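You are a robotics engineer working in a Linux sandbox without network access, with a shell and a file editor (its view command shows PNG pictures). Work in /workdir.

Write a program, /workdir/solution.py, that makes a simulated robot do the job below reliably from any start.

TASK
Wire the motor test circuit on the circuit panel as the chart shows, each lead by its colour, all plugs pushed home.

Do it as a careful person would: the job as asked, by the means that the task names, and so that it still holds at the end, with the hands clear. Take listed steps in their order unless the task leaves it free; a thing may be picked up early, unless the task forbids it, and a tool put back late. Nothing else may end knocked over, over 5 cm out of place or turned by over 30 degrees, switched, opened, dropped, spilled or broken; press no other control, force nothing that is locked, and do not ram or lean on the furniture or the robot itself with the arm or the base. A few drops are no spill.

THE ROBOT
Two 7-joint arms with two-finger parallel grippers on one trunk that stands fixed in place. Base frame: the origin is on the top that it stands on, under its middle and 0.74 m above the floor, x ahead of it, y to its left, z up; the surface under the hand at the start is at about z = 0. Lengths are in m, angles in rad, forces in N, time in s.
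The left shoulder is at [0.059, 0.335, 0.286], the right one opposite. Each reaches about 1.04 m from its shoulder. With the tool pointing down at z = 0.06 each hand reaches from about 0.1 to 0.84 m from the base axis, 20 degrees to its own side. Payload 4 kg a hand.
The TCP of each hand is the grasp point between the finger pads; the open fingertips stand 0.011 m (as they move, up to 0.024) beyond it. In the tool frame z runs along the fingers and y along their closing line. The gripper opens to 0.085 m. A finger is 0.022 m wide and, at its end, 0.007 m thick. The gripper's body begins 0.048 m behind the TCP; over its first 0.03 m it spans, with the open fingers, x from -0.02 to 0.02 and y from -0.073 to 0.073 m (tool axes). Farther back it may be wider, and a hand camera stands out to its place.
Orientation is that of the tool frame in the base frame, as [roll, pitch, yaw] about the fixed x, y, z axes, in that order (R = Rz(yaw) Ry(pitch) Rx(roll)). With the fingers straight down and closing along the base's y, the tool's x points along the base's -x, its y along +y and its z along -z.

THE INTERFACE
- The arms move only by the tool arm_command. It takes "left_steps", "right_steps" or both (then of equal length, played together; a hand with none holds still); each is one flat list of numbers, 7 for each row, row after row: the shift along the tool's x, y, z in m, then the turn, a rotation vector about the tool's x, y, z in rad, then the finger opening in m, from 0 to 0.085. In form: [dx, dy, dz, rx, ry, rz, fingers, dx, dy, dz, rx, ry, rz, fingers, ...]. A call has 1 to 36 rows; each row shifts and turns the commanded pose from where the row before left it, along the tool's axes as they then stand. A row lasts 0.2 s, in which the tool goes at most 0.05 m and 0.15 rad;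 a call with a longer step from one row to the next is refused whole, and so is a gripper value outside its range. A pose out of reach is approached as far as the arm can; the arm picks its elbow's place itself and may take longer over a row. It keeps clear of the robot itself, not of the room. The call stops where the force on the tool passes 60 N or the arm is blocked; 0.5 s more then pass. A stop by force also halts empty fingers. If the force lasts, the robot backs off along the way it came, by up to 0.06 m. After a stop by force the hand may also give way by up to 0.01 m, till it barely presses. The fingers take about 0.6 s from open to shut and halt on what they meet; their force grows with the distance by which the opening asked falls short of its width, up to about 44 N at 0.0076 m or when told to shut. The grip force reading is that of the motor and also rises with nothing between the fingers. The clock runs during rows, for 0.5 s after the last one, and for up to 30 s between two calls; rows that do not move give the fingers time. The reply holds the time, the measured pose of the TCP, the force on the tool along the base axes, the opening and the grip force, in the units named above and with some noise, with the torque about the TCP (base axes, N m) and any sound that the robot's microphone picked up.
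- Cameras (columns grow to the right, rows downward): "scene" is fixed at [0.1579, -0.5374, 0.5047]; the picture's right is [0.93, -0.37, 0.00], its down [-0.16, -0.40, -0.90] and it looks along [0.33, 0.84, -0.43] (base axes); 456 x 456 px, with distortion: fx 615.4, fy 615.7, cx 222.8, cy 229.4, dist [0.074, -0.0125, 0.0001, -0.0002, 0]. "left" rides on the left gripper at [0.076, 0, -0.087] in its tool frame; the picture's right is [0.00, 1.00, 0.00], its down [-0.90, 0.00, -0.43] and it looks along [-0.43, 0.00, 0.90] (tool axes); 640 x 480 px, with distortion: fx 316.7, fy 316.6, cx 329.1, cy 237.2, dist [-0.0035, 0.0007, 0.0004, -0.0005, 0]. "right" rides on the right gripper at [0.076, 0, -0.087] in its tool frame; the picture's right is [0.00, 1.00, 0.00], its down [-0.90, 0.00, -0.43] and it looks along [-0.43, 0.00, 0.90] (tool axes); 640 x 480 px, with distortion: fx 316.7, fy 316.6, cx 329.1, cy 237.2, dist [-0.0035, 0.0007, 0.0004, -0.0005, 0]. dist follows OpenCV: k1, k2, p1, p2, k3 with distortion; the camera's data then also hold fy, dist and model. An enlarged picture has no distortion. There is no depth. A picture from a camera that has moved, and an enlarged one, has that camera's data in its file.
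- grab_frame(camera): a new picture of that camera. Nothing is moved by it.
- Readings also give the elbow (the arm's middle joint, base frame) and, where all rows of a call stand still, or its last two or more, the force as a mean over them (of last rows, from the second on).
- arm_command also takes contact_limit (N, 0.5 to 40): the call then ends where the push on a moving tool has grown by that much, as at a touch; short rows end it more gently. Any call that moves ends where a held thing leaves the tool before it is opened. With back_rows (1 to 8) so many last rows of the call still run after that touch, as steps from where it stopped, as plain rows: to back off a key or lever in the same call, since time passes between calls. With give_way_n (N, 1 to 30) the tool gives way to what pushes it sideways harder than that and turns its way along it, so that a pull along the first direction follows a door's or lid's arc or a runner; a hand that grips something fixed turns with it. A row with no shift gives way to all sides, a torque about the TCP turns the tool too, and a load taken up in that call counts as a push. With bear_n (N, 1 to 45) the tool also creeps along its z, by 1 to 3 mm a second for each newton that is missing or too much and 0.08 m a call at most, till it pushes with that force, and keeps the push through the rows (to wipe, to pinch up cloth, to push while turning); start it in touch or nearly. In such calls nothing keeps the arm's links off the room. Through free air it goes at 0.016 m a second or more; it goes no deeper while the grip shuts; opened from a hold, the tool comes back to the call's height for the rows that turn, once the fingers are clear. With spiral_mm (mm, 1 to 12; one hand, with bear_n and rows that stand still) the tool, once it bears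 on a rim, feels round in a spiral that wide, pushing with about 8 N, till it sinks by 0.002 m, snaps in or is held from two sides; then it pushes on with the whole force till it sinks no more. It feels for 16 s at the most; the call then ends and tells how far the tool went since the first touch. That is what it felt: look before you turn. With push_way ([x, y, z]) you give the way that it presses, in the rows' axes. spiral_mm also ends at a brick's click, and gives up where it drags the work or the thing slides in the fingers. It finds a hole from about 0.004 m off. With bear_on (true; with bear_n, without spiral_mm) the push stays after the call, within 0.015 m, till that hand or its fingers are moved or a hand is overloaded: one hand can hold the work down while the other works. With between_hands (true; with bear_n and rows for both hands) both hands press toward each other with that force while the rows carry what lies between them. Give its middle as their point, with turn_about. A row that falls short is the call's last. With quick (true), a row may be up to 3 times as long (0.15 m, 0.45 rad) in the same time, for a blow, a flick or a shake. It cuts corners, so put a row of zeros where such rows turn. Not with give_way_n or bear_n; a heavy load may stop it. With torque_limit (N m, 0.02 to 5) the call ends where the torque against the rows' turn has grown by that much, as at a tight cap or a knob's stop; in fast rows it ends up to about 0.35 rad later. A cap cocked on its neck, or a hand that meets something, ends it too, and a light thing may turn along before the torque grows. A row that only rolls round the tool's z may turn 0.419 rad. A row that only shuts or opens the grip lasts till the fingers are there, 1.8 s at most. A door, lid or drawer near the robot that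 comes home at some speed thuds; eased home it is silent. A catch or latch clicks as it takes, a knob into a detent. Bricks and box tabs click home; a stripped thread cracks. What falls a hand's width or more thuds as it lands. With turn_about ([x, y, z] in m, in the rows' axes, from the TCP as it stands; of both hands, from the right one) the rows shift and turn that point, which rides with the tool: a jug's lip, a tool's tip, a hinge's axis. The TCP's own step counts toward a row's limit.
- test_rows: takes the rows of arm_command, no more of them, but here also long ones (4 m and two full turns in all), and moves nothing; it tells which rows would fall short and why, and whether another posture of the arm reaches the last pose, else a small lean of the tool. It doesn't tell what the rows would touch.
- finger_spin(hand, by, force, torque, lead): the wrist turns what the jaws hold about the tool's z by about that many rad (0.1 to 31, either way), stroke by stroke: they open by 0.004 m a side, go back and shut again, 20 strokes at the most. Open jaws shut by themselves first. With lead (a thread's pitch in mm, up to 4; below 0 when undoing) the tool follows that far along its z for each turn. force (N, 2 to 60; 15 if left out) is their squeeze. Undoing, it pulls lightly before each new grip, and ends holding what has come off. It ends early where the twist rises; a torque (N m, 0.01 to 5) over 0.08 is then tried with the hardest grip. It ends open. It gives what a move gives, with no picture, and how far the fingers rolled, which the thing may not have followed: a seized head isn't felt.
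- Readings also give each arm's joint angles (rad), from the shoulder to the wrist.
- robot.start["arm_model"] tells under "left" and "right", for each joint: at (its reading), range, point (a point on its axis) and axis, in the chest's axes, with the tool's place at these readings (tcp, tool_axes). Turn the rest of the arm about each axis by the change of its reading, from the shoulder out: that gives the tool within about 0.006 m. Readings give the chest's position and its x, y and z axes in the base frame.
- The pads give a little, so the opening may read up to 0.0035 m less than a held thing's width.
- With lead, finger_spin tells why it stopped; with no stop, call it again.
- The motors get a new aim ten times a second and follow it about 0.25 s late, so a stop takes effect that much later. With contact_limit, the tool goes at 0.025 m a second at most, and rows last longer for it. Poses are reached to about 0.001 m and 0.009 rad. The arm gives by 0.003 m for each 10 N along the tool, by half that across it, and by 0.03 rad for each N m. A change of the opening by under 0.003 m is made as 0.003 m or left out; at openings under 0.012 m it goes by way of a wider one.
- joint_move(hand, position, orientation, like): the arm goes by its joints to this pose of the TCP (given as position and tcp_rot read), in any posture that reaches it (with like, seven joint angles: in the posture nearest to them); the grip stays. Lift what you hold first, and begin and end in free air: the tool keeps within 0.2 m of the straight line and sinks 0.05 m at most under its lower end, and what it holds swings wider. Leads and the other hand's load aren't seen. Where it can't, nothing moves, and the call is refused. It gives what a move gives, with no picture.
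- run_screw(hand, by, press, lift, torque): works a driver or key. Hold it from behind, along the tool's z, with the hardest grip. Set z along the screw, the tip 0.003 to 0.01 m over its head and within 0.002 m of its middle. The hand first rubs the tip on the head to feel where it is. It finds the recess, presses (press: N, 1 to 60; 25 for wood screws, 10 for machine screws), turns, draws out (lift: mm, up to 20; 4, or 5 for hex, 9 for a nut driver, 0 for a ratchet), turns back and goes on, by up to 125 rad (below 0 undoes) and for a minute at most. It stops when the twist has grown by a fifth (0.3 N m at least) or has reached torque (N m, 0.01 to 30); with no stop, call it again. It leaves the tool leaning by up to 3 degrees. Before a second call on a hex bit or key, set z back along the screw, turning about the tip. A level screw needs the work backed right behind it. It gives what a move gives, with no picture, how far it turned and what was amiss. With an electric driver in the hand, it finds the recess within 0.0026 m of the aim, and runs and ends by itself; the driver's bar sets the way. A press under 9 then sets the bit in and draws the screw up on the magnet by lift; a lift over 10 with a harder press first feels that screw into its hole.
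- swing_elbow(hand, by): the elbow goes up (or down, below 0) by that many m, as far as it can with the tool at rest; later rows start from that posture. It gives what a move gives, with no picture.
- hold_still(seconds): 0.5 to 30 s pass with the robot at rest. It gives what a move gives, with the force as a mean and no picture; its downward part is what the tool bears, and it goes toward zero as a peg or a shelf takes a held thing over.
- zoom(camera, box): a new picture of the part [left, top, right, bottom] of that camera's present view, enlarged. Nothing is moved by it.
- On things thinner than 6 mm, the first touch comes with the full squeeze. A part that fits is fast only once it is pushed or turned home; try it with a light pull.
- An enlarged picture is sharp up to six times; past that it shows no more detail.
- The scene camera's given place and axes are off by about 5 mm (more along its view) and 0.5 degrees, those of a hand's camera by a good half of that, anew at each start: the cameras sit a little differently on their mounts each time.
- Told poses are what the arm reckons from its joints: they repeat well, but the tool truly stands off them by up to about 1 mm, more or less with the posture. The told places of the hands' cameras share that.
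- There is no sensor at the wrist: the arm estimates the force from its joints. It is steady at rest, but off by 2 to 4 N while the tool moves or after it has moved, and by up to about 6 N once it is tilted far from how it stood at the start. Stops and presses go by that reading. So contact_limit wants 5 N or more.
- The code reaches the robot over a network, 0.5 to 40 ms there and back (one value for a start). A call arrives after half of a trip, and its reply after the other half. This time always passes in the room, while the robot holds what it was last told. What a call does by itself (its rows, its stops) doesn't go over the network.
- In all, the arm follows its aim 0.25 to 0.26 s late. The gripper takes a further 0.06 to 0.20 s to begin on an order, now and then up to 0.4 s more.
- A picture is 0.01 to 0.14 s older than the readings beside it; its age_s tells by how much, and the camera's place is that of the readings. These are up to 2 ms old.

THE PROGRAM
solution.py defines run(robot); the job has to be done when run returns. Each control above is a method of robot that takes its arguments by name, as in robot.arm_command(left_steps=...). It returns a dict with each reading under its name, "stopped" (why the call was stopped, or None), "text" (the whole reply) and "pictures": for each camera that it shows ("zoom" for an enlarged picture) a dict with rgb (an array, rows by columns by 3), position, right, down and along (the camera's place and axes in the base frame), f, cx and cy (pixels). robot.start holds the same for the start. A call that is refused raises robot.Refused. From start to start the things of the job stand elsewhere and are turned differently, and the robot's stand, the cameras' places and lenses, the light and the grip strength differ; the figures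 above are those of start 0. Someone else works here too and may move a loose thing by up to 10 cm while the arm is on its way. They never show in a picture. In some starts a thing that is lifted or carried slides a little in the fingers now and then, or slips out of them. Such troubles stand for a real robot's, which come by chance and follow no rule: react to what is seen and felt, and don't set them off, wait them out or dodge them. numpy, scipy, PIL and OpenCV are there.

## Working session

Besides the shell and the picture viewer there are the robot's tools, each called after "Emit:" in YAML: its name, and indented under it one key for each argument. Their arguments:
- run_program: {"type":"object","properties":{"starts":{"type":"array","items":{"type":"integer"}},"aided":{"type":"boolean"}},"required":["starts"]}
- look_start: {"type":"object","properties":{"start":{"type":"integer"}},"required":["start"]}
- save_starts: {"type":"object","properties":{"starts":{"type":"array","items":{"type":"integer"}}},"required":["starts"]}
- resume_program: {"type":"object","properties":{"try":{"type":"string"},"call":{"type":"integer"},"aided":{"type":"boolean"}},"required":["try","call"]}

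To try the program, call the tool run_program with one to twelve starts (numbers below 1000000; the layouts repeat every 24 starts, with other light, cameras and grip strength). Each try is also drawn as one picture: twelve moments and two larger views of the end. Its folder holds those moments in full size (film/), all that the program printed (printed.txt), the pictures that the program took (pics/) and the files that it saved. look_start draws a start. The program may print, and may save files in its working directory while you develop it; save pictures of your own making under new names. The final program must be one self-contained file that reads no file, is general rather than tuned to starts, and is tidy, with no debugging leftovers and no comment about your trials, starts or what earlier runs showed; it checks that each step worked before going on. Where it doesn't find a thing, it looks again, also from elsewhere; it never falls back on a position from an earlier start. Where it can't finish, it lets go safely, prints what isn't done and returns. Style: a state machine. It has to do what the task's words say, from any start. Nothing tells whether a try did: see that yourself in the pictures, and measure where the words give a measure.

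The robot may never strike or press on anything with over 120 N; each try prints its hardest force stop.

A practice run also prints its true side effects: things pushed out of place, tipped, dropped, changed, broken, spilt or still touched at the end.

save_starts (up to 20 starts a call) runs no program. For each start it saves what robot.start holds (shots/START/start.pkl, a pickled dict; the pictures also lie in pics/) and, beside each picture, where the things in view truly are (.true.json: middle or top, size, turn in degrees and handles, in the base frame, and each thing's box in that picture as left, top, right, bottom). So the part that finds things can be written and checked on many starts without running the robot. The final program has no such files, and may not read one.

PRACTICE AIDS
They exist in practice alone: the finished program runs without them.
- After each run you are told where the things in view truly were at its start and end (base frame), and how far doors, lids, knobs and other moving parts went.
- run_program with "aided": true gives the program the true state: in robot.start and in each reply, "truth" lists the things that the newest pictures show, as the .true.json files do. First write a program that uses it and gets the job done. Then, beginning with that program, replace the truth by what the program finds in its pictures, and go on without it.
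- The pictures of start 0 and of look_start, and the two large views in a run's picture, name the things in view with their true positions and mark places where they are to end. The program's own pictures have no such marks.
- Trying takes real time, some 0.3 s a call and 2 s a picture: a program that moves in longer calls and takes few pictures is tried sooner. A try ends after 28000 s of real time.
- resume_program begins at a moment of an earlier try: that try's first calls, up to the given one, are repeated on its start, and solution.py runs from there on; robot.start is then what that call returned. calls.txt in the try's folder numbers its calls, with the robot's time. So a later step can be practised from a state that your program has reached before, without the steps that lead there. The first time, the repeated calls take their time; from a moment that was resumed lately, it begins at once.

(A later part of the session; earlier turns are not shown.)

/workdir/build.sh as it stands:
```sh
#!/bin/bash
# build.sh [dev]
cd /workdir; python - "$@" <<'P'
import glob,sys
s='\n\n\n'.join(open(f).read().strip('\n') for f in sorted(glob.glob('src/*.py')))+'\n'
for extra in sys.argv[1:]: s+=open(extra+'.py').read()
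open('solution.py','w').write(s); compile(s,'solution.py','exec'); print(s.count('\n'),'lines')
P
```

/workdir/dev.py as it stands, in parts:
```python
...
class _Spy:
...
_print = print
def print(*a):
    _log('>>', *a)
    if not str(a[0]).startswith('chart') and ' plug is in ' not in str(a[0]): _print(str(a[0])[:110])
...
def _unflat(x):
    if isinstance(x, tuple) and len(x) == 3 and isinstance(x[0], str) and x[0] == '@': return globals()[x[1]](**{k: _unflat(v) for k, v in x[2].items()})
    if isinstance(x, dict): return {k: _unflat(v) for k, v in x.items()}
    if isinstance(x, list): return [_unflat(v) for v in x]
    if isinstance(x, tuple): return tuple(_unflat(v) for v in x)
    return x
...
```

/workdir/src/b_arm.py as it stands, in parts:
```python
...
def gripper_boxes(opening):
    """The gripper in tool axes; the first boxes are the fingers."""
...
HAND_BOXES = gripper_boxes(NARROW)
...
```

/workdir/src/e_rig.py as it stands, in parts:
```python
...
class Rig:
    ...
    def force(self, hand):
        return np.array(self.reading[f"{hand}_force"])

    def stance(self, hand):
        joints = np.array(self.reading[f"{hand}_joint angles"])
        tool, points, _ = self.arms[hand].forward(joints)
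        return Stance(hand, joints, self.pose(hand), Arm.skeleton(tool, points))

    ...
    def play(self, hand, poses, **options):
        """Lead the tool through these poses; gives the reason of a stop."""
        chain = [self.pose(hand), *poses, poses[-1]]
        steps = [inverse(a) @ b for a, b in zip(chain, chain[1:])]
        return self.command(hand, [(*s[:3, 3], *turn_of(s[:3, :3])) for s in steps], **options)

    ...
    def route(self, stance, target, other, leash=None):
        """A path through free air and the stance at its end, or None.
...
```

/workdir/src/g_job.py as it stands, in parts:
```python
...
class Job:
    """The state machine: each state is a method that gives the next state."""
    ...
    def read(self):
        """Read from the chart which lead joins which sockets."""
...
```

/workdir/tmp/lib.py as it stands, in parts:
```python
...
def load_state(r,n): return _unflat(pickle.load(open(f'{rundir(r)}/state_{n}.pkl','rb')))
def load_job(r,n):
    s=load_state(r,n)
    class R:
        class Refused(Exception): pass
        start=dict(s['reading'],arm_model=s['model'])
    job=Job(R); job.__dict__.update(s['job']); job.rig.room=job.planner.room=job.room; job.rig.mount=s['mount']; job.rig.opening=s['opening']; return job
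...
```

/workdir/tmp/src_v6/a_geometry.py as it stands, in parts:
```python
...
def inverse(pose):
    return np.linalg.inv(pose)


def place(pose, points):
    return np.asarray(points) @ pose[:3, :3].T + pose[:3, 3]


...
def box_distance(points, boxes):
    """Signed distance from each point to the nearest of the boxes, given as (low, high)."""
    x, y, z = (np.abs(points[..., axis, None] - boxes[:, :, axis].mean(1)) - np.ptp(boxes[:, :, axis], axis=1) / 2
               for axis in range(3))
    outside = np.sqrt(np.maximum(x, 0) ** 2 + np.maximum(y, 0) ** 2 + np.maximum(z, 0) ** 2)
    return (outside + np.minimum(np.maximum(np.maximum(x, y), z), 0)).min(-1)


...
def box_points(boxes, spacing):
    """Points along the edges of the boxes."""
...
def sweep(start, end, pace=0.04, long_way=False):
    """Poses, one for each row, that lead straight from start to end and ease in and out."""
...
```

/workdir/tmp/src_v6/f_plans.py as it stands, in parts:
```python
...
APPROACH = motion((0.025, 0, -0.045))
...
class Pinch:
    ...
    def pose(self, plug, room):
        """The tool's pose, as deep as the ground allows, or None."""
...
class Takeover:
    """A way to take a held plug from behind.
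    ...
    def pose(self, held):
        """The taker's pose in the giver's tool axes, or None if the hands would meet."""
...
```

```bash
cd /workdir && awk '/^HAND_OVER #327/{p=1} p{print; n++} n>14{exit}' runs/032_start95/log.txt; sed -n 325,334p runs/032_start95/calls.txt | cut -c1-260; cat tmp/mv.py; python tmp/mv.py 032:95 327 331
```

```text
HAND_OVER #327 t=643
   meet [0.36  0.17  0.227] (0, 20)
  #329 arm_command: stopped in row 5 (right hand): the force on the tool passed  []
>> hand_over: the right hand did not arrive (stopped in row 5 (right hand): the force on the tool passed its limit at 60 N (the readings are from after the stop); the commanded pose is now the measured one)
RECOVER #329 t=648
   panel [260.8 -98.5] -88.7
LAY_DOWN #332 t=651
  #334 arm_command: stopped in row 32 (left hand): the force on the tool changed []
WATCH #337 t=665
   panel [261.2 -98.1] -88.8
   red SWITCH 2 [0.325 0.231 0.006] az 147 el 0 m 0.63 ('left', 1, 0, -8, 0, 0.007) True {'r': 1, 'g': 2}
APPROACH #342 t=669
   [0.324 0.231 0.006] az 146 el 0 m 0.50 err [ 1.  -0.7 -0.5] tilt 0/90
PICK #345 t=681
   w 11.2
325 639.2 s arm_command
326 640.6 s arm_command
327 643.3 s arm_command
328 646.3 s arm_command
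329 648.1 s arm_command
330 649.1 s arm_command
331 650.6 s arm_command
332 650.6 s zoom
333 652.8 s arm_command
334 659.7 s arm_command
import pickle,numpy as np,sys
exec(open('/workdir/tmp/lib.py').read())
f=open(rundir(sys.argv[1])+'/moves.pkl','rb')
while True:
    try: m=pickle.load(f)
    except EOFError: break
    if int(sys.argv[2])<=m[0]<=int(sys.argv[3]):
        a,b=m[3],m[4][-1]; print(m[0],m[1],'from',a[:3,3],'z',a[:3,2].round(1),'cam %.0f'%azimuth(a[:3,0]),'to',b[:3,3],'z',b[:3,2].round(1),'cam %.0f'%azimuth(b[:3,0]),len(m[4]),m[6] and m[6][:60] or '')
327 left from [0.399 0.201 0.026] z [ 0. -0. -1.] cam 38 to [0.399 0.201 0.16 ] z [-0. -0. -1.] cam 38 10 
328 left from [0.398 0.201 0.16 ] z [ 0. -0. -1.] cam 38 to [0.36  0.17  0.227] z [ 0.  -0.4 -0.9] cam 90 10 
```

```bash
cd /workdir && cat src/b_arm.py src/e_rig.py
```

```text
# ---------------------------------------------------------------- the robot's body and the room

CAMERA = frame((0.0756, 0, -0.0865), (-0.4304, 0, 0.9026), np.array([0.0, 1.0, 0.0]))
FINGER_BOXES = 4


def gripper_boxes(opening):
    """The gripper in tool axes; the first boxes are the fingers."""
    half, spread = opening / 2 / MM, 0.13 * (opening / MM - 11)
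    boxes = [((-x, min(side * (half + inner), side * (half + outer)), back),
              (x, max(side * (half + inner), side * (half + outer)), front))
             for x, inner, outer, back, front in
             ((11, 0, 7, -13.5, 24), (8, 7, 14, -13.5, 18), (14, 0, 30, -35, -13.5))
             for side in (-1, 1)]
    boxes += [((-17, -53 - spread, -50), (17, 53 + spread, -35)),
              ((-17, -63 - spread, -75), (17, 63 + spread, -50)),
              ((-20, -43, -100), (20, 43, -48)), ((-38, -38, -170), (38, 38, -100)),
              ((-53, -17, -118), (-30, 17, -82)), ((61, -14, -114), (97, 14, -82)),
              ((30, -45, -163), (76, 45, -133))]
    return np.array(boxes) * MM


NARROW = 0.021
HAND_BOXES = gripper_boxes(NARROW)
FINGER_POINTS = box_points(HAND_BOXES[:FINGER_BOXES], 0.011)
HAND_POINTS = box_points(HAND_BOXES[FINGER_BOXES:], 0.045)
# How far each of these points has to stay from the table and the panel.
MARGINS = np.r_[np.full(len(FINGER_POINTS), 0.0005), np.where(HAND_POINTS[:, 2] > -0.02, 0.002, 0.008)]
# The arm's thickness at the points of its skeleton; the elbow and the wrist stand out.
LINK_RADII = MM * np.array([50, 47, 47, 47, 47, 47, 55, 75, 55, 47, 47, 47, 50, 62, 50, 42, 42, 42])
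ELBOW = 7
KNOTS = [0, ELBOW, 13, 17]
SKELETON = np.column_stack([np.interp(np.arange(18), KNOTS, knot) for knot in np.eye(4)])


class Arm:
    """The kinematics of one arm."""

    def __init__(self, model, chest):
        self.at = np.array(model["at"])
        self.low, self.high = np.array(model["range"]).T
        self.points = place(chest, model["point"])
        self.axes = unit(np.array(model["axis"]) @ chest[:3, :3].T)
        x, _, z = np.array(model["tool_axes"])
        self.tool = chest @ frame(model["tcp"], z, x)
        self.skew = np.cross(self.axes[:, None], -np.eye(3))
        self.skew_twice = self.skew @ self.skew

    def forward(self, joints):
        """The tool's pose, and a point on each joint's axis and that axis."""
        change = (joints - self.at)[:, None, None]
        links = np.tile(np.eye(4), (8, 1, 1))
        links[1:, :3, :3] += np.sin(change) * self.skew + (1 - np.cos(change)) * self.skew_twice
        links[1:, :3, 3] = self.points - (links[1:, :3, :3] @ self.points[..., None])[..., 0]
        for index in range(2, 8):
            links[index] = links[index - 1] @ links[index]
        turns = links[:7, :3, :3]
        points = (turns @ self.points[..., None])[..., 0] + links[:7, :3, 3]
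        return links[7] @ self.tool, points, (turns @ self.axes[..., None])[..., 0]

    @staticmethod
    def jacobian(tool, points, axes):
        arms = tool[:3, 3] - points
        sway = axes[:, [1, 2, 0]] * arms[:, [2, 0, 1]] - axes[:, [2, 0, 1]] * arms[:, [1, 2, 0]]
        return np.hstack([sway, axes]).T

    def follow(self, joints, poses, strict=True):
        """The last joint angles and the skeletons along these poses; None if the arm can't.

        Unless strict, only the last pose has to be reached.
        """
        skeletons = []
        tool, points, axes = self.forward(joints)
        margin = min(0.07, (joints - self.low).min() - 0.01, (self.high - joints).min() - 0.01)
        for pose in poses:
            before = joints
            for _ in range(2 + (pose is poses[-1])):
                error = np.concatenate([pose[:3, 3] - tool[:3, 3],
                                        cv2.Rodrigues(pose[:3, :3] @ tool[:3, :3].T)[0].ravel()])
                jacobian = self.jacobian(tool, points, axes)
                joints = joints + jacobian.T @ np.linalg.solve(jacobian @ jacobian.T + 1e-5 * np.eye(6), error)
                tool, points, axes = self.forward(joints)
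            if (strict or pose is poses[-1]) and (
                    np.linalg.norm(pose[:3, 3] - tool[:3, 3]) > MM or joints[3] < 0.3
                    or strict and np.abs(joints - before).max() > 0.6
                    or (joints < self.low + margin).any() or (joints > self.high - margin).any()):
                return None
            skeletons.append(self.skeleton(tool, points))
        return joints, np.array(skeletons)

    def swing(self, joints):
        """The skeletons while the elbow goes up as far as it can with the tool at rest."""
        rest, skeletons = self.forward(joints)[0], []
        for _ in range(40):
            tool, points, axes = self.forward(joints)
            idle = np.linalg.svd(self.jacobian(tool, points, axes))[2][-1]
            rise = np.cross(axes[:3], points[3] - points[:3])[:, 2] @ idle[:3]
            if abs(rise) < 0.012 or not (followed := self.follow(joints + 0.08 * np.sign(rise) * idle, [rest])):
                break
            joints = followed[0]
            if (joints < self.low + 0.1).any() or (joints > self.high - 0.1).any():
                break
            skeletons.append(followed[1][0])
        return np.array(skeletons)

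    def unrolled(self, joints):
        """The joint angles that hold the tool as these do with the upper arm not rolled round, or None."""
        tool, points, _ = self.forward(joints)
        seed = np.r_[np.radians(azimuth(points[5] - points[1])), max(joints[1] * np.cos(joints[2]), 0), 0, joints[3:]]
        seed = np.clip(seed, self.low + 0.1, self.high - 0.1)
        followed = self.follow(seed, sweep(self.forward(seed)[0], tool, 0.02), strict=False)
        return followed[0] if followed and self.roll(followed[0]) < 0.9 else None

    @staticmethod
    def roll(joints):
        """How far the upper arm is rolled round or laid back, which brings the shoulder near its stops."""
        return max(abs(joints[2]), -1.5 * joints[1])

    @staticmethod
    def is_flipped(joints):
        """Whether the wrist is rolled round and bent backward, which leaves it little range."""
        return abs(joints[4]) > 1.6 and joints[5] < 0.1

    @staticmethod
    def skeleton(tool, points):
        """Points along the links, from the shoulder to the gripper's flange."""
        return SKELETON @ np.array([points[1], points[3], points[5], tool[:3, 3] - 0.15 * tool[:3, 2]])

    def within_reach(self, poses):
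        wrists = poses[..., :3, 3] - 0.31 * poses[..., :3, 2]
        return np.abs(np.linalg.norm(wrists - self.points[1], axis=-1) - 0.488) < 0.232


@dataclass
class Stance:
    """How an arm stands."""
    hand: str
    joints: np.ndarray
    pose: np.ndarray
    skeleton: np.ndarray

    def screens(self):
        """The arm's links as boxes that hide things from a camera."""
        knots = self.skeleton[KNOTS]
        return [(frame(a, b - a, UP), np.array([[[-0.045, -0.045, 0], [0.045, 0.045, np.linalg.norm(b - a)]]]))
                for a, b in zip(knots, knots[1:])]


PANEL_BOX = np.array([[[*-PANEL_HALF, -0.1], [*PANEL_HALF, FACE]]])
# The parts on the panel as middle, half size and height; three boxes stand for the round motor.
PART_BOXES = np.array([[(x - a, y - b, 0), (x + a, y + b, FACE + height)] for x, y, a, b, height in MM * np.array(
    [(-86, 68, 31, 17, 15), (0, 68, 16, 10, 10), (86, 68, 9, 9, 16), (-86, -24, 13, 13, 8.5), (0, -24, 27, 18, 6),
     (86, -24, 17, 9, 11.5), (86, -24, 9, 17, 11.5), (86, -24, 13.5, 13.5, 11.5)])])
CHART_FACE = motion(turn=(CHART_SLOPE, 0, 0))
PANEL_FACE = motion(FACE * UP)


@dataclass
class Room:
    """What is known of the things that the robot has to keep clear of."""
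    panel: np.ndarray = None
    chart: np.ndarray = None
    labels: list = None
    walls: dict = field(default_factory=dict)

    def socket(self, name):
        return place(self.panel, SOCKETS[name])

    def screens(self):
        """The panel and the chart as boxes that hide things from a camera."""
        boxes = ((self.panel, np.eye(4), PANEL_BOX - 0.002 * UP),
                 (self.chart, CHART_FACE, np.array([[[-0.21, 0, -0.01], [0.21, CHART_LENGTH, -0.002]]])))
        return [(pose @ face, box) for pose, face, box in boxes if pose is not None]

    def wall_distance(self, name, points):
        normal, offset = self.walls[name]
        return offset - points @ normal

    def ground_distance(self, points):
        """Distance to the table and the panel."""
        distance = points[..., 2]
        if self.panel is not None and distance.min() < 0.14:
            local = place(inverse(self.panel), points)
            distance = np.minimum(distance, box_distance(local, PANEL_BOX))
            distance = np.minimum(distance, box_distance(local, PART_BOXES) - 0.0015)
        return distance

    def chart_distance(self, points):
        local = place(inverse(self.chart @ CHART_FACE), points)
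        above = points[..., 2] - CHART_LENGTH * np.sin(CHART_SLOPE)
        return np.max([local[..., 2], np.abs(local[..., 0]) - CHART_WIDTH / 2, above], axis=0)

    def side_distance(self, points):
        """Distance to the robot's mast, the chart, the walls and the shelf on the back wall."""
        distances = [segment_distance(points, np.zeros(3), np.array([-0.13, 0, 1.0])) - 0.06]
        distances += [self.wall_distance(name, points) for name in self.walls]
        if self.chart is not None:
            distances.append(self.chart_distance(points))
        if len(self.walls) == 2:
            beyond = np.array([self.wall_distance("back", points) - 0.31, 0.63 - points[..., 2],
                               0.52 - self.wall_distance("left", points)])
            distances.append(np.linalg.norm(np.maximum(beyond, 0), axis=0) + np.minimum(beyond.max(0), 0))
        return np.min(distances, axis=0)


# ---------------------------------------------------------------- moving

class Rig:
    """The robot's controls, with checks, and paths that keep clear of the room."""

    def __init__(self, robot, room):
        self.robot, self.room, self.reading = robot, room, robot.start
        x, _, z = np.array(self.reading["chest axes"])
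        chest = frame(self.reading["chest position"], z, x)
        self.arms = {hand: Arm(self.reading["arm_model"][hand], chest) for hand in OTHER}
        self.opening = {hand: min(self.width(hand), 0.085) for hand in OTHER}
        self.mount = {hand: CAMERA for hand in OTHER}
        self.caution = 0.02
        self.heard = set()

    def pose(self, hand):
        pose = motion(self.reading[f"{hand}_position"])
        pose[:3, :3] = Rotation.from_euler("xyz", self.reading[f"{hand}_tcp_rot"]).as_matrix()
        return pose

    def width(self, hand):
        return self.reading[f"{hand}_gripper_width"]

    def force(self, hand):
        return np.array(self.reading[f"{hand}_force"])

    def stance(self, hand):
        joints = np.array(self.reading[f"{hand}_joint angles"])
        tool, points, _ = self.arms[hand].forward(joints)
        return Stance(hand, joints, self.pose(hand), Arm.skeleton(tool, points))

    def command(self, hand, steps, **options):
        """Play rows of six numbers with the hand's opening; gives the reason of a stop."""
        for first in range(0, len(steps), 36):
            rows = [float(v) for step in steps[first:first + 36] for v in (*step, self.opening[hand])]
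            try:
                self.reading = self.robot.arm_command(**{f"{hand}_steps": rows}, **options)
            except self.robot.Refused as refusal:
                raise Trouble(f"the {hand} hand's move was refused: {refusal}") from refusal
            self.heard.update(word for line in self.reading["text"].splitlines() if line.startswith("heard")
                              for word in ("snap", "pop") if word in line)
            if self.reading["stopped"]:
                return self.reading["stopped"]
        return None

    def play(self, hand, poses, **options):
        """Lead the tool through these poses; gives the reason of a stop."""
        chain = [self.pose(hand), *poses, poses[-1]]
        steps = [inverse(a) @ b for a, b in zip(chain, chain[1:])]
        return self.command(hand, [(*s[:3, 3], *turn_of(s[:3, :3])) for s in steps], **options)

    def paced(self, hand, poses):
        """A path with more poses where a joint would have to turn so fast that the elbow takes another way."""
        joints, path = self.stance(hand).joints, [self.pose(hand)]
        for pose in poses:
            before, joints = joints, (self.arms[hand].follow(joints, [pose], strict=False) or [joints])[0]
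            step, count = inverse(path[-1]) @ pose, int(np.abs(joints - before).max() / 0.165) + 1
            path += [path[-1] @ motion(share * step[:3, 3], share * turn_of(step[:3, :3]))
                     for share in np.arange(1, count + 1) / count]
        return path[1:]

    def sure_part(self, hand, poses):
        """How many of these poses can be played before the elbow, which picks its own way, could meet a wall."""
        stance = self.stance(hand)
        if not (followed := self.arms[hand].follow(stance.joints, poses, strict=False)):
            return len(poses)
        elbows = np.vstack([stance.skeleton[ELBOW], followed[1][:, ELBOW]])
        doubt = np.minimum(0.2 * np.cumsum(np.linalg.norm(np.diff(elbows, axis=0), axis=1)), 0.035)
        free = self.room.side_distance(elbows) - LINK_RADII[ELBOW]
        return int(np.logical_and.accumulate(free[1:] - doubt > min(0.004, free[0] - 0.004)).sum())

    def move(self, hand, poses, **options):
        """Play a path that has to be followed to its end, in parts where the elbow has little room."""
        poses = self.paced(hand, poses)
        while poses:
            if not (count := self.sure_part(hand, poses)):
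                self.raise_elbow(hand)
                if not (count := self.sure_part(hand, poses)):
                    raise Trouble(f"the {hand} elbow has no room")
            self.arrive(hand, poses[:count], **options)
            poses = poses[count:]

    def arrive(self, hand, poses, **options):
        """Play a path and check that the hand got to its end; a blocked arm goes back a little."""
        path = [self.pose(hand), *poses]
        stopped = self.play(hand, poses, **options)
        misses = [gap(self.pose(hand), pose) @ np.array([1, 0.2]) for pose in path]
        if stopped and "blocked" in stopped:
            self.play(hand, chain(self.pose(hand), *path[max(np.argmin(misses) - 1, 0)::-1][:4]))
            self.caution = min(self.caution + 0.008, 0.05)
        elif not stopped and 0.004 < misses[-1] < 0.03:
            stopped = self.play(hand, poses[-1:], **options)
        distance, angle = gap(self.pose(hand), poses[-1])
        if stopped or distance > 0.006 or angle > 0.05:
            raise Trouble(f"the {hand} hand did not arrive ({stopped or 'it fell short'})")

    def attempt(self, hand, poses):
        """Play a path that may be given up on the way; tells whether the hand got to its end."""
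        try:
            self.move(hand, poses)
        except Trouble:
            return False
        return True

    def line(self, hand, target, pace=0.04, **options):
        self.move(hand, sweep(self.pose(hand), target, pace), **options)

    def trim(self, hand, target):
        """Take out what is left of the way to a pose that has to be exact."""
        distance, angle = gap(self.pose(hand), target)
        if distance > 0.5 * MM or angle > 0.008:
            self.line(hand, target, 0.01)

    def go(self, hand, target):
        """Travel through free air; tells whether there was a way."""
        if not (found := self.route(self.stance(hand), target, self.stance(OTHER[hand]))):
            self.raise_elbow(hand)
            found = self.route(self.stance(hand), target, self.stance(OTHER[hand]))
        if found:
            self.move(hand, found[0])
        return bool(found)

    def grip(self, hand, opening):
        self.opening[hand] = opening
        self.command(hand, [np.zeros(6)] * 2)

    def unrolling(self, stance):
        """The joint angles without the roll of the shoulder, if the arm is free to swing there; else None."""
        arm, other = self.arms[stance.hand], self.stance(OTHER[stance.hand])
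        if (joints := arm.unrolled(stance.joints)) is None:
            return None
        way = [arm.forward(each)[:2] for each in np.linspace(stance.joints, joints, 24)]
        tools, skeletons = [tool for tool, _ in way], np.array([arm.skeleton(*each) for each in way])
        free = min(self.clearance(tools, other, 0.13).min(), self.link_clearance(skeletons, other).min())
        return joints if free > 0 and max(gap(tool, stance.pose)[0] for tool in tools) < 0.15 else None

    def unroll(self, hand, anywhere=False):
        """Bring back the shoulder of an empty hand's arm if it has rolled round toward its stops.

        With anywhere, the hand first goes to where there is room for that.
        """
        def can_unroll(stance):
            return Arm.roll(stance.joints) < 1 or self.unrolling(stance) is not None

        if anywhere and Arm.roll(self.stance(hand).joints) > 1.3 and not can_unroll(self.stance(hand)):
            if found := self.way_out(hand, self.pose(OTHER[hand])[:3, 3], can_unroll, 600):
                self.attempt(hand, found[0])
        if Arm.roll(self.stance(hand).joints) < 1 or not self.opening[hand]:
            return
        if (joints := self.unrolling(self.stance(hand))) is not None:
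            with contextlib.suppress(self.robot.Refused):
                self.reading = self.robot.joint_move(hand=hand, position=(self.pose(hand)[:3, 3] + 0.04 * UP).tolist(),
                                                     orientation=self.reading[f"{hand}_tcp_rot"], like=joints.tolist())

    def raise_elbow(self, hand):
        """Undo the elbow's drift to the side, as far as there is room."""
        self.unroll(hand)
        stance = self.stance(hand)
        skeletons = self.arms[hand].swing(stance.joints)
        if len(skeletons):
            free = self.link_clearance(np.concatenate([stance.skeleton[None], skeletons]), self.stance(OTHER[hand]))
            free = free[1:] > min(free[0] - MM, 0.01)
            rise = skeletons[np.logical_and.accumulate(free), ELBOW, 2] - stance.skeleton[ELBOW, 2]
            if len(rise) and rise[-1] > 0.012:
                with contextlib.suppress(self.robot.Refused):
                    self.reading = self.robot.swing_elbow(hand=hand, by=float(rise[-1]))

    def jaws(self, hand):
        """A gripper's boxes as its fingers stand; open ones are drawn a little thicker."""
        boxes = gripper_boxes(self.width(hand) + 0.003)
        inner = gripper_boxes(self.width(hand) - 0.002)[:FINGER_BOXES]
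        return np.vstack([boxes, inner]) if self.opening[hand] else boxes

    def screens(self, hand, pose):
        """All that can hide a thing from a hand's camera when its tool has this pose."""
        other = self.stance(OTHER[hand])
        return [(pose, self.jaws(hand)), (other.pose, self.jaws(other.hand)), *other.screens(), *self.room.screens()]

    def camera(self, hand):
        pose = self.pose(hand)
        return Camera(pose @ self.mount[hand], self.screens(hand, pose))

    def look(self, hand, points=None, margin=0.0):
        """A picture from a hand's camera, enlarged to the part that shows these points."""
        box, camera = np.array([0, 0, 640, 480]), self.camera(hand)
        if points is not None:
            pixels, reach = camera.project(points), margin / camera.pixel_size(points)[:, None]
            low, high = np.clip([(pixels - reach).min(0), (pixels + reach).max(0)], 0, box[2:])
            size = box[2:] * max(((high - low) / box[2:]).max(), 1 / 6)
            low = np.clip((low + high - size) / 2, 0, box[2:] - size)
            box = np.r_[low, low + size]
        reply = self.robot.zoom(camera=hand, box=[int(round(edge)) for edge in box])
        return View(reply["pictures"]["zoom"], self.pose(hand), self.mount[hand], camera.screens)

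    def take_view(self, hand, points, sight, distance, top=None):
        """Bring a hand's camera to where it shows most of the points, seen about along sight.

        With top, a direction, the picture's top should lie that way. Tells whether it got there.
        """
        middle, stance, other = points.mean(0), self.stance(hand), self.stance(OTHER[hand])
        ways = frame(middle, sight, heading(0))[:3, :3]
        options = []
        for (side, off), scale, spin in itertools.product(
                [(0, 0), *itertools.product(range(0, 360, 60), (15, 30))], (1, 0.85, 1.2), range(0, 360, 30)):
            along = ways @ heading(side, off - 90)
            camera = frame(middle - scale * distance * along, along, ways @ heading(spin))
            pose = camera @ motion(turn=(-0.28, 0, 0)) @ inverse(CAMERA)
            way, turn = gap(stance.pose, pose)
            cost = off / 60 + abs(scale - 1) + way + 0.15 * turn
            options.append((cost + (0 if top is None else angle_between(pose[:3, 0], top) / 60), pose))
        costs, poses = map(np.array, zip(*options))
        fit = self.arms[hand].within_reach(poses)
        fit[fit] = self.clearance(poses[fit], other, 0.11) > 0 if fit.any() else False
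        queue, rolling = sorted((cost, index, False) for index, cost in enumerate(costs) if fit[index]), set()
        for _ in range(400):
            if not queue:
                break
            cost, index, rated = heapq.heappop(queue)
            if not rated:
                shown = Camera(poses[index] @ CAMERA, self.screens(hand, poses[index])).shows(points).mean()
                if shown > 0.4:
                    heapq.heappush(queue, (cost + 6 * (1 - shown), index, True))
            elif found := self.route(stance, poses[index], other):
                if Arm.roll(found[1].joints) < max(Arm.roll(stance.joints), 1.3) or index in rolling:
                    return self.attempt(hand, found[0])
                rolling.add(index)
                heapq.heappush(queue, (cost + 0.5, index, True))
        return False

    def way_out(self, hand, point, suits=bool, tries=120):
        """The path that takes an idle hand well away from a point to a stance that suits, and that stance; or None."""
        stance, other = self.stance(hand), self.stance(OTHER[hand])
        side = self.arms[hand].points[1][1]
        poses = np.array([
            frame((x, side * share, z), heading(0, 90 - tilt), heading(yaw, 1))
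            for x, share, z, tilt, yaw in itertools.product(
                (0.2, 0.28, 0.36, 0.44, 0.52), (0.4, 0.8, 1.0, 1.3, 1.6), (0.22, 0.32, 0.42), (-15, 0),
                range(0, 360, 90))])
        poses = poses[self.arms[hand].within_reach(poses)]
        poses = poses[self.clearance(poses, other, 0.11) > 0]
        for pose in sorted(poses, key=lambda pose: gap(stance.pose, pose) @ np.array([0.2, 0.03])
                           - min(np.linalg.norm((pose[:3, 3] - point) * (1, 1, 0.4)), 0.45))[:tries]:
            if (found := self.route(stance, pose, other)) and suits(found[1]):
                return found
        return None

    def make_room(self, hand, point):
        if found := self.way_out(hand, point):
            self.attempt(hand, found[0])

    def back_off(self, hand):
        """Draw a hand back from whatever it is near, and up."""
        for _ in range(2):
            stance, other = self.stance(hand), self.stance(OTHER[hand])
            back, height = -stance.pose[:3, 2], stance.pose[2, 3]
            if height > 0.145 and np.linalg.norm(stance.pose[:3, 3] - other.pose[:3, 3]) > 0.12:
                return
            rise = max(0.16 - height, 0.04)
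            for shift in (rise * back, rise * UP, rise * UP + 0.05 * heading(0), rise * UP - 0.05 * heading(0)):
                poses = sweep(stance.pose, shifted(stance.pose, shift), 0.02)
                if self.trace(stance, poses, other):
                    self.play(hand, poses)
                    break

    def clearance(self, poses, other, floor):
        """For each pose, how far the gripper is from coming too near anything.

        It has to stay floor above the table; with no floor it may all but touch the
        table, the panel and the other gripper.
        """
        poses = np.array(poses)
        points = np.vstack([FINGER_POINTS, HAND_POINTS]) @ poses[:, :3, :3].transpose(0, 2, 1)
        points += poses[:, None, :3, 3]
        free = np.minimum(self.room.side_distance(points) - np.minimum(MARGINS + 0.008, 0.014),
                          self.room.ground_distance(points) - MARGINS)
        for arm in self.arms.values():
            free = np.minimum(free, segment_distance(points, arm.points[1] * (1, 1, 0), arm.points[1]) - 0.08)
        if floor:
            free = np.minimum(free, points[..., 2] - floor)
        free = free.min(1)
        if other is not None:
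            near = np.linalg.norm(poses[:, None, :3, 3] - other.skeleton, axis=-1).min(1) < 0.36
            if near.any():
                points = points[near]
                links = cdist(points.reshape(-1, 3), other.skeleton) - LINK_RADII - 0.015
                body = box_distance(place(inverse(other.pose), points), HAND_BOXES[FINGER_BOXES:])
                free[near] = np.min([free[near], links.reshape(len(points), -1).min(1),
                                     body.min(1) - (0.02 if floor else 0.002)], axis=0)
        return free

    def link_clearance(self, skeletons, other):
        """For each skeleton, how far the arm is from coming too near anything."""
        links = skeletons[:, 2:]
        free = np.minimum(self.room.side_distance(links), self.room.ground_distance(links)) - self.caution
        if other is not None:
            reach = np.linalg.norm(links[:, :, None] - other.skeleton, axis=-1) - LINK_RADII
            body = box_distance(place(inverse(other.pose), links), HAND_BOXES)
            free = np.min([free, reach.min(-1) - 0.015, body - 0.012], axis=0)
        return (free - LINK_RADII[2:]).min(1)

    def trace(self, stance, poses, other, floor=None):
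        """How the arm stands after these poses, or None if it can't follow them safely."""
        def too_near(free):
            return free[-1] < 0 or free.min() < min(free[0] - MM, 0)

        arm = self.arms[stance.hand]
        if not arm.within_reach(np.array(poses[1:] or poses)).all():
            return None
        if too_near(self.clearance([stance.pose, *poses], other, floor)):
            return None
        if not (followed := arm.follow(stance.joints, poses)):
            return None
        joints, skeletons = followed
        if arm.is_flipped(joints) and not arm.is_flipped(stance.joints):
            return None
        if too_near(self.link_clearance(np.concatenate([stance.skeleton[None], skeletons]), other)):
            return None
        return Stance(stance.hand, joints, poses[-1], skeletons[-1])

    def route(self, stance, target, other, leash=None):
        """A path through free air and the stance at its end, or None.

        With a leash, a point and a length, the tool stays so near to that point.
        """
        start = stance.pose
        floor = min(0.11, start[2, 3] - 0.05, target[2, 3] - 0.05)
        if not self.arms[stance.hand].within_reach(target) or self.clearance([target], other, floor) < 0:
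            return None
        outward = unit((start[:3, 3] + target[:3, 3] - 2 * self.arms[stance.hand].points[1]) * (1, 1, 0))
        aside = unit(self.arms[stance.hand].points[1] * (0, 1, 0))
        detours = (0 * UP, 0.08 * UP, 0.05 * UP + 0.08 * outward, 0.05 * UP - 0.08 * outward,
                   0.05 * UP - 0.1 * aside, 0.05 * UP + 0.1 * aside)
        for long_way in (False, True):
            rough = sweep(start, target, 0.04, long_way)[::-3][::-1]
            ending = self.arms[stance.hand].follow(stance.joints, rough, strict=False)
            if not ending or self.link_clearance(ending[1][-1:], other) < -0.005:
                continue
            for detour in detours:
                poses = sweep(start, target, 0.032 if detour.any() else 0.04, long_way)
                if detour.any():
                    bulge = np.minimum(1.3 * np.sin(np.linspace(0, np.pi, len(poses) + 1)[1:]), 1)
                    poses = [shifted(pose, share * detour) for pose, share in zip(poses, bulge)]
                places = np.array([start, *poses])[:, :3, 3]
                if np.linalg.norm(np.diff(places, axis=0), axis=1).max() > 0.049:
                    continue
                if leash:
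                    reach = np.linalg.norm(places - leash[0], axis=1)
                    if reach.max() > max(leash[1], reach[0], reach[-1]) + MM:
                        continue
                if end := self.trace(stance, poses, other, floor):
                    return poses, end
        return None
```

```bash
cd /workdir && cat tmp/lib.py | head -60; cat > tmp/t70.py <<'E'
exec(open('/workdir/tmp/lib.py').read())
import pickle
for n in (327,329):
    s=pickle.load(open('runs/032_start95/state_%d.pkl'%n,'rb')); r=s['reading']
    for k,v in r.items():
        if k.startswith(('left','right')): print(n,k,np.round(v,3))
    print(r.get('text')[:600])
E
python tmp/t70.py; ls runs/032_start95/film; ls runs/032_start95/pics | sed -n '1,400p' | awk -F_ '$1>=315 && $1<=345' | grep png
```

```text
import pickle,sys,json,time,glob,os,re
exec('\n\n'.join(open(f).read() for f in sorted(glob.glob('/workdir/src/*.py'))))
np.set_printoptions(precision=3,suppress=True,linewidth=200)
_d=open('/workdir/dev.py').read(); exec(_d[_d.index('def _unflat'):_d.index('def _state')])
def rundir(r): return glob.glob(f'/workdir/runs/{r.split(":")[0]}_start{r.split(":")[1]}')[0]
def numbers(r,kind='view'): return sorted(int(re.findall(r'(\d+)\.pkl',f)[0]) for f in glob.glob(rundir(r)+f'/{kind}_*.pkl'))
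def load_view(r,n):
    d=rundir(r); v=pickle.load(open(f'{d}/view_{n}.pkl','rb'))
    if 'jpg' in v: v['rgb']=cv2.imdecode(v['jpg'],1)
    else:
        pics=sorted(glob.glob(d+'/pics/*_zoom.png'),key=lambda f:int(os.path.basename(f).split('_')[0]))
        v['rgb']=cv2.imread(pics[numbers(r).index(n)])[...,::-1]
    V=View(v,v['tool'],v['mount'],v['screens']); V.truth=v['truth']; V.hand=v['hand']; V.n=n; return V
def load_state(r,n): return _unflat(pickle.load(open(f'{rundir(r)}/state_{n}.pkl','rb')))
def load_job(r,n):
    s=load_state(r,n)
    class R:
        class Refused(Exception): pass
        start=dict(s['reading'],arm_model=s['model'])
    job=Job(R); job.__dict__.update(s['job']); job.rig.room=job.planner.room=job.room; job.rig.mount=s['mount']; job.rig.opening=s['opening']; return job
def draw(V,plugs=(),mask=False):
    im=np.ascontiguousarray(V.rgb[...,::-1].astype(np.uint8))
    for p in plugs:
        if p is None: continue
        a,b,c=outline(V.eye,p.front[None],p.axis[None],1e-4); ok=(c&V.shows(a))[0]
        for q,o in zip(V.project(a[0]),ok): cv2.circle(im,tuple(int(x) for x in q),3,(255,0,255) if o else (255,255,255),-1 if o else 1)
        cv2.circle(im,tuple(int(x) for x in V.project(p.at(-PIN))),4,(0,255,255),1)
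    cv2.putText(im,f'{V.n}{V.hand[0]}',(4,28),0,1,(255,0,255),2); return im
def sheet(ims,cols=4,scale=0.6,name='a'):
    ims=[cv2.resize(i,(int(640*scale),int(480*scale)),interpolation=cv2.INTER_AREA) for i in ims]
    while len(ims)%cols: ims.append(np.zeros_like(ims[0]))
    cv2.imwrite(f'/workdir/tmp/{name}.png',np.vstack([np.hstack(ims[i:i+cols]) for i in range(0,len(ims),cols)]))
def labels_of(r):
    S=numbers(r,'state'); a=[n for n in S if load_state(r,n)['state']=='calibrate'][-1]; b=min(n for n in S if n>a)
    pose=load_state(r,b)['job']['room'].panel; sights=[]
    for n in numbers(r):
        if a<n<=b:
            v=load_view(r,n); p=search_panel(v,pose)
            if p is not None: sights.append((v.hand,v,panel_collars(v,p)))
    m,p,e=calibrate(sights,pose); return photograph_labels([v for _,v,_ in sights],p)
327 left_position [0.398 0.201 0.16 ]
327 left_tcp_rot [-3.142  0.     0.658]
327 left_force [-0.6  0.6 -1.5]
327 left_wrist_torque [-0.07  0.12  0.02]
327 left_gripper_width 0.011
327 left_grasp_force 40.0
327 left_joint angles [ 0.077  0.351 -0.367  1.993  0.169  0.827 -1.196]
327 left_elbow [0.202 0.325 0.682]
327 right_position [0.318 0.033 0.218]
327 right_tcp_rot [ 3.12  -0.651  1.532]
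327 right_force [ 1.1  1.1 -0.7]
327 right_wrist_torque [0.03 0.23 0.13]
327 right_gripper_width 0.021
327 right_grasp_force 0.0
327 right_joint angles [ 0.093  0.276 -0.634  2.175 -0.845  0.407  1.585]
327 right_elbow [ 0.171 -0.326  0.692]
327 left joints allow a turn about the tool's z of [ 5.411 -3.142]
t: 643.3
left_position: [0.3982, 0.2009, 0.1601]
left_tcp_rot: [-3.142, 0.0, 0.658]
left_force: [-0.6, 0.6, -1.5]
left_wrist_torque: [-0.07, 0.12, 0.02]
left_gripper_width: 0.0109
left_grasp_force: 40.0
left_joint angles: [0.077, 0.351, -0.367, 1.993, 0.169, 0.827, -1.196]
left_elbow: [0.2023, 0.325, 0.6821]
right_position: [0.3178, 0.0328, 0.2184]
right_tcp_rot: [3.12, -0.651, 1.532]
right_force: [1.1, 1.1, -0.7]
right_wrist_torque: [0.03, 0.23, 0.13]
right_gripper_width: 0.0207
right_grasp_force: 0.0
right_joint angles: [0.093, 0.276, -0.634, 2.175, -0.845, 0.407, 1.585]
right_elbow: [0.171,
329 left_position [0.36  0.17  0.226]
329 left_tcp_rot [3.14  0.436 1.572]
329 left_force [ 1.3 -0.5  0.4]
329 left_wrist_torque [ 0.24  0.12 -0.08]
329 left_gripper_width 0.011
329 left_grasp_force 39.8
329 left_joint angles [-0.194  0.147 -0.321  2.107 -0.503  0.901 -1.381]
329 left_elbow [0.117 0.347 0.702]
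329 right_position [0.363 0.102 0.275]
329 right_tcp_rot [ 3.13  -0.733  1.599]
329 right_force [-0.9  1.2 -1.3]
329 right_wrist_torque [-0.04 -0.07 -0.04]
329 right_gripper_width 0.021
329 right_grasp_force 0.9
329 right_joint angles [ 0.197  0.356 -0.569  1.881 -0.702  0.576  1.429]
329 right_elbow [ 0.202 -0.308  0.681]
329 right joints allow a turn about the tool's z of [ 4.712 -3.316]
t: 648.1
left_position: [0.3597, 0.1698, 0.2264]
left_tcp_rot: [3.14, 0.436, 1.572]
left_force: [1.3, -0.5, 0.4]
left_wrist_torque: [0.24, 0.12, -0.08]
left_gripper_width: 0.0109
left_grasp_force: 39.8
left_joint angles: [-0.194, 0.147, -0.321, 2.107, -0.503, 0.901, -1.381]
left_elbow: [0.1171, 0.347, 0.702]
right_position: [0.3628, 0.1016, 0.2749]
right_tcp_rot: [3.13, -0.733, 1.599]
right_force: [-0.9, 1.2, -1.3]
right_wrist_torque: [-0.04, -0.07, -0.04]
right_gripper_width: 0.0207
right_grasp_force: 0.9
right_joint angles: [0.197, 0.356, -0.569, 1.881, -0.702, 0.576, 1.429]
right_elbow: [0.
00_0s.png
01_48s.png
02_78s.png
03_127s.png
04_160s.png
05_229s.png
06_288s.png
07_398s.png
08_493s.png
09_678s.png
10_795s.png
11_918s.png
321_zoom.png
322_zoom.png
323_zoom.png
326_zoom.png
332_zoom.png
345_zoom.png
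```

```bash
cd /workdir && export OMP_NUM_THREADS=1 OPENBLAS_NUM_THREADS=1; cat > tmp/t70.py <<'E'
exec(open('/workdir/tmp/lib.py').read())
job=load_job('032:95',327); rig=job.rig
s9=load_state('032:95',329)['reading']
print(s9['text'][600:1500])
for k in s9:
    if k.startswith('left'): rig.reading[k]=s9[k]
print(job.held.front, job.held.axis)
target=rig.pose('left')@Takeover(0,20).pose(job.held)@APPROACH
print(target)
path,end=rig.route(rig.stance('right'),target,rig.stance('left'))
L=rig.pose('left')
dense=box_points(HAND_BOXES,0.004)
full=[rig.pose('right')]+path
for a,b in zip(full,full[1:]):
  for p in sweep(a,b,0.015):
    pts=place(inverse(L)@p,dense)
    d=np.array([box_distance(pts,gripper_boxes(0.011)[i:i+1]) for i in range(len(HAND_BOXES))])
    i,j=np.unravel_index(d.argmin(),d.shape)
    print(p[:3,3],p[:3,2],'min %.1f'%(d.min()*1000),'box',i,'pt',dense[j]*1000,'in L',pts[j]*1000)
E
python tmp/t70.py; cat src/f_plans.py | sed -n 1,140p
```

```text
202, -0.3079, 0.681]
right joints allow a turn about the tool's z of: [4.712, -3.316]
chest position: [-0.0001, -0.0001, 0.2858]
chest axes: [[1.0, 0.0, 0.0], [0.0, 1.0, 0.0], [0.0, 0.0, 1.0]]
stops so far: 1, the hardest at 60 N
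stopped in row 5 (right hand): the force on the tool passed its limit at 60 N (the readings are from after the stop); the commanded pose is now the measured one
[-0.004 -0.     0.021] [1. 0. 0.]
[[-0.002  1.    -0.     0.36 ]
 [ 0.707  0.002  0.707  0.115]
 [ 0.707  0.001 -0.707  0.281]
 [ 0.     0.     0.     1.   ]]
[0.32  0.036 0.221] [ 0.043  0.609 -0.792] min 91.4 box 0 pt [11.  17.5 24. ] in L [-93.374 -21.553  62.652]
[0.323 0.043 0.226] [ 0.039  0.618 -0.785] min 84.3 box 0 pt [11.  17.5 24. ] in L [-89.312 -18.159  54.733]
[0.325 0.046 0.229] [ 0.037  0.623 -0.782] min 80.9 box 0 pt [11.  17.5 24. ] in L [-87.284 -16.462  50.773]
[0.327 0.051 0.232] [ 0.035  0.628 -0.777] min 76.7 box 0 pt [11.  17.5 24. ] in L [-84.58  -14.2    45.492]
[0.332 0.06  0.239] [ 0.03   0.64  -0.768] min 68.9 box 0 pt [11.  10.5 24. ] in L [-78.928 -16.669  34.88 ]
[0.336 0.069 0.246] [ 0.025  0.652 -0.758] min 62.6 box 0 pt [11.  10.5 24. ] in L [-73.58  -12.144  24.318]
[0.339 0.074 0.25 ] [ 0.022  0.658 -0.753] min 59.9 box 0 pt [11.  10.5 24. ] in L [-70.91   -9.881  19.036]
[0.341 0.078 0.253] [ 0.02   0.663 -0.748] min 57.2 box 0 pt [11.  10.5 24. ] in L [-68.241  -7.618  13.754]
[0.346 0.087 0.26 ] [ 0.014  0.674 -0.738] min 51.2 box 4 pt [ 11.  -17.5  24. ] in L [-62.417 -31.086   3.076]
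[0.35  0.096 0.267] [ 0.01   0.686 -0.728] min 43.7 box 4 pt [ 11.  -17.5  24. ] in L [-57.26  -26.559  -7.458]
[0.353 0.101 0.271] [ 0.007  0.691 -0.723] min 40.7 box 4 pt [ 11.  -17.5  24. ] in L [-54.684 -24.295 -12.724]
[0.354 0.104 0.273] [ 0.005  0.695 -0.719] min 38.8 box 4 pt [ 11.  -17.5  24. ] in L [-52.752 -22.597 -16.673]
[0.358 0.111 0.279] [ 0.002  0.703 -0.711] min 33.6 box 6 pt [ 11.  -17.5  24. ] in L [-48.892 -19.199 -24.571]
[0.36  0.115 0.281] [-0.     0.707 -0.707] min 30.7 box 6 pt [ 11.  -17.5  24. ] in L [-46.963 -17.5   -28.52 ]
# ---------------------------------------------------------------- grips and plans

BITE = 0.007
HOVER = motion((0, 0, -0.07))
APPROACH = motion((0.025, 0, -0.045))
SAFE_HEIGHT = 0.16
LEASH = 0.265
# Places round a socket's middle at which the pin feels for the hole.
PROBES = [MM * reach * heading(turn)
          for reach, turns in ((0, [0]), (1.3, (0, 180, 240, 120, 60, 300)), (2.4, (180, 0))) for turn in turns]
JAW_BOXES = np.vstack([HAND_BOXES, gripper_boxes(SLEEVE)[:FINGER_BOXES]])
JAW_POINTS = box_points(JAW_BOXES[[0, 1, 2, 3, -4, -3]], 0.004)
BODY_POINTS = box_points(HAND_BOXES[FINGER_BOXES:], 0.012)


def raised(pose):
    return shifted(pose, max(SAFE_HEIGHT - pose[2, 3], 0.01) * UP)


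def plug_clearance(poses, plugs):
    """How near the gripper comes to any of the plugs."""
    if not plugs:
        return 1.0
    behind, radius = MM * np.array([(-14, 2), (-7, 2), (3, 5.5), (11, 5.5), (19, 5.5), (27, 4), (33, 3)]).T
    points = np.array([plug.at(behind) for plug in plugs])
    return min((box_distance(place(inverse(pose), points), HAND_BOXES) - radius).min() for pose in poses)


@dataclass(frozen=True)
class Pinch:
    """A way to take a lying plug from above.

    side is 1 with the camera over the pin and -1 with it over the cord. The tool leans toward
    the cord, rolls round the plug and is skewed against it by so many degrees, and its pads
    reach as far as bite behind the sleeve's front face.
    """
    hand: str
    side: int
    lean: float
    roll: float
    skew: float
    bite: float

    @property
    def cost(self):
        return (0.8 * (self.hand == "right") + 0.35 * (self.side < 0) + abs(self.lean) / 40
                + min(abs(self.roll) / 20, 0.6) + abs(self.skew) / 25 + 30 * max(self.bite - 0.022, 0))

    def pose(self, plug, room):
        """The tool's pose, as deep as the ground allows, or None."""
        over = rotate(across(UP, plug.axis), plug.axis, self.roll)
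        axis, lean = rotate(plug.axis, over, self.skew), np.radians(self.lean)
        down, onward = np.sin(lean) * axis - np.cos(lean) * over, np.cos(lean) * axis + np.sin(lean) * over
        tip = plug.at(self.bite) + 0.011 * onward if lean >= 0 else plug.at(self.bite - 0.022) - 0.011 * onward
        for depth in np.arange(5, 1.9, -0.25) * MM:
            pose = frame(tip + (depth / np.cos(lean) - FINGERTIP) * down, down, self.side * onward)
            if room.ground_distance(place(pose, FINGER_POINTS)).min() > (0.8 if self.roll else 1.4) * MM:
                return pose
        return None


def pinches(plug, for_hand_over):
    """The ways to take a plug, the most promising first."""
    rolls = (0, -8, 8) if abs(plug.axis[2]) < 0.5 else range(-150, 181, 30)
    shapes = ((0, 10, 20, 30, 45), rolls, (0, -10, 10), [BITE]) if for_hand_over else (
        (0, -20, 20, -40, 40, 60), rolls, (0, -20, 20), (0.022, 0.012, 0.034))
    return sorted(itertools.starmap(Pinch, itertools.product(OTHER, (1, -1), *shapes)), key=lambda each: each.cost)


def between_jaws(plug):
    """A plug in tool axes, as the jaws set it when they shut."""
    return Plug(plug.front * (1, 0, 1), unit(plug.axis * (1, 0, 1)))


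@dataclass(frozen=True)
class Takeover:
    """A way to take a held plug from behind.

    The taker's camera is twisted round the plug, away from the giver, and its tool leans
    against the plug, by so many degrees.
    """
    twist: float
    lean: float

    @property
    def cost(self):
        return 0.3 * bool(self.twist) + abs(self.twist) / 400 + abs(self.lean - 20) / 50

    def plug_frame(self, held):
        return frame(held.front, held.axis, rotate(across(-UP, held.axis), held.axis, self.twist))

    def pose(self, held):
        """The taker's pose in the giver's tool axes, or None if the hands would meet."""
        grip = self.plug_frame(held) @ motion(turn=(0, -np.radians(self.lean), 0)) @ motion(-FINGERTIP * UP)
        for stick_out in np.arange(11.5, 16.6, 0.5) * MM:
            pose = shifted(grip, -stick_out * held.axis)
            if box_distance(place(pose, JAW_POINTS), JAW_BOXES).min() > 1.8 * MM:
                gaps = [box_distance(place(each, BODY_POINTS), HAND_BOXES).min() for each in (pose, pose @ APPROACH)]
                return pose if min(gaps) > 0.008 else None
        return None


TAKEOVERS, STRAIGHT_TAKEOVERS = ([Takeover(twist, lean) for twist in (0, -60, 60, -80, 80, -110, 110) for lean in leans]
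                                 for leans in ((20, 10), (4,)))


def winding(poses, anchor):
    """By how many degrees a held cord, which leaves opposite the camera, is wound round the hand after these poses."""
    turns = [(azimuth(pose[:3, 3] - anchor) - azimuth(pose[:3, 0]) + 180) % 360 - 180 for pose in poses]
    return abs(np.degrees(np.unwrap(np.radians(turns))[-1]))


@dataclass
class Meeting:
    """How a plug changes hands: the giver's path and the taker's grip."""
    path: list
    takeover: Takeover


class Planner:
    """Finds moves that the arms can make, without moving them."""

    def __init__(self, rig):
        self.rig, self.room = rig, rig.room

    def reach_down(self, stance, grip, other):
        """The path to over a grip near the table, and the stance when lifted again; or None."""
        rig, top = self.rig, raised(grip @ HOVER)
        if not rig.arms[stance.hand].within_reach(np.array([grip, grip @ HOVER, top])).all():
            return None
        if rig.clearance([grip], other, None) < 0 or not (found := rig.route(stance, top, other)):
            return None
        lifted = rig.trace(found[1], chain(top, grip @ HOVER, grip, grip @ HOVER, top), other)
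        return lifted and (found[0] + chain(top, grip @ HOVER), lifted)

    def shoving(self, stance, pinch, plug, away, other, seated):
        """The poses in which shut fingertips, a little off its line, push a plug back by its pin; or None."""
        axis = across(plug.axis, UP)
        ahead = plug.front + (PIN + BITE + 0.006) * axis + 0.004 * away
        ahead[2] = SLEEVE / 2 + FACE * (plug.front[2] > FACE)
```

```bash
cd /workdir && cp -r src tmp/src_v7 && cat tmp/mkresume.py && cat exp9.py | head -30 && cat > expB.py <<'E'


def run(robot):
    spy = _Spy(robot)
    s = min((_unflat(_pickle.loads(__import__('base64').b64decode(x))) for x in _RESUME), key=lambda s: abs(s['reading']['t'] - robot.start['t']))
    spy.start = {**s['reading'], **robot.start, 'arm_model': s['model']}; spy.n = s['n']
    job = Job(spy)
    job.__dict__.update(s['job']); job.rig.room = job.planner.room = job.room; job.rig.mount = s['mount']; job.rig.opening = s['opening']
    rig = job.rig
    _print(rig.pose('left')[:3, 3], rig.pose('right')[:3, 3])
    robot.grab_frame(camera='scene'); robot.grab_frame(camera='right'); robot.grab_frame(camera='left')
    target = rig.pose('left') @ Takeover(0, 20).pose(job.held) @ APPROACH
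    for p in sweep(rig.pose('right'), target, 0.025):
        r = rig.play('right', [p], contact_limit=10)
        _print(rig.pose('right')[:3, 3], rig.force('right'), rig.force('left'), r)
        robot.grab_frame(camera='scene'); robot.grab_frame(camera='right')
E
python tmp/mkresume.py 032:95:327; ./build.sh dev resume expB
```

```text
import sys,base64,glob
out=[]
for a in sys.argv[1:]:
    r,s,n=a.split(':'); d=glob.glob(f'/workdir/runs/{r}_start{s}')[0]
    out.append(base64.b64encode(open(f'{d}/state_{n}.pkl','rb').read()))
open('/workdir/resume.py','w').write('_RESUME = %r\n' % out)


_run0 = run
_ins0 = Job.insert
def _first(self):
    Job.insert = _ins0
    self.held = Plug(np.array([0.0033, 0, 0.037]), np.array([np.sin(0.14), 0, np.cos(0.14)]))
    self.unchecked = [self.errand.socket]
    self.draw_out()
    return self.insert
_first.__name__ = 'insert'
Job.insert = _first
_ls = Job.let_stand
def _stop(self):
    _ls(self); return None
_stop.__name__ = 'let_stand'
Job.let_stand = _stop
2592 lines
```

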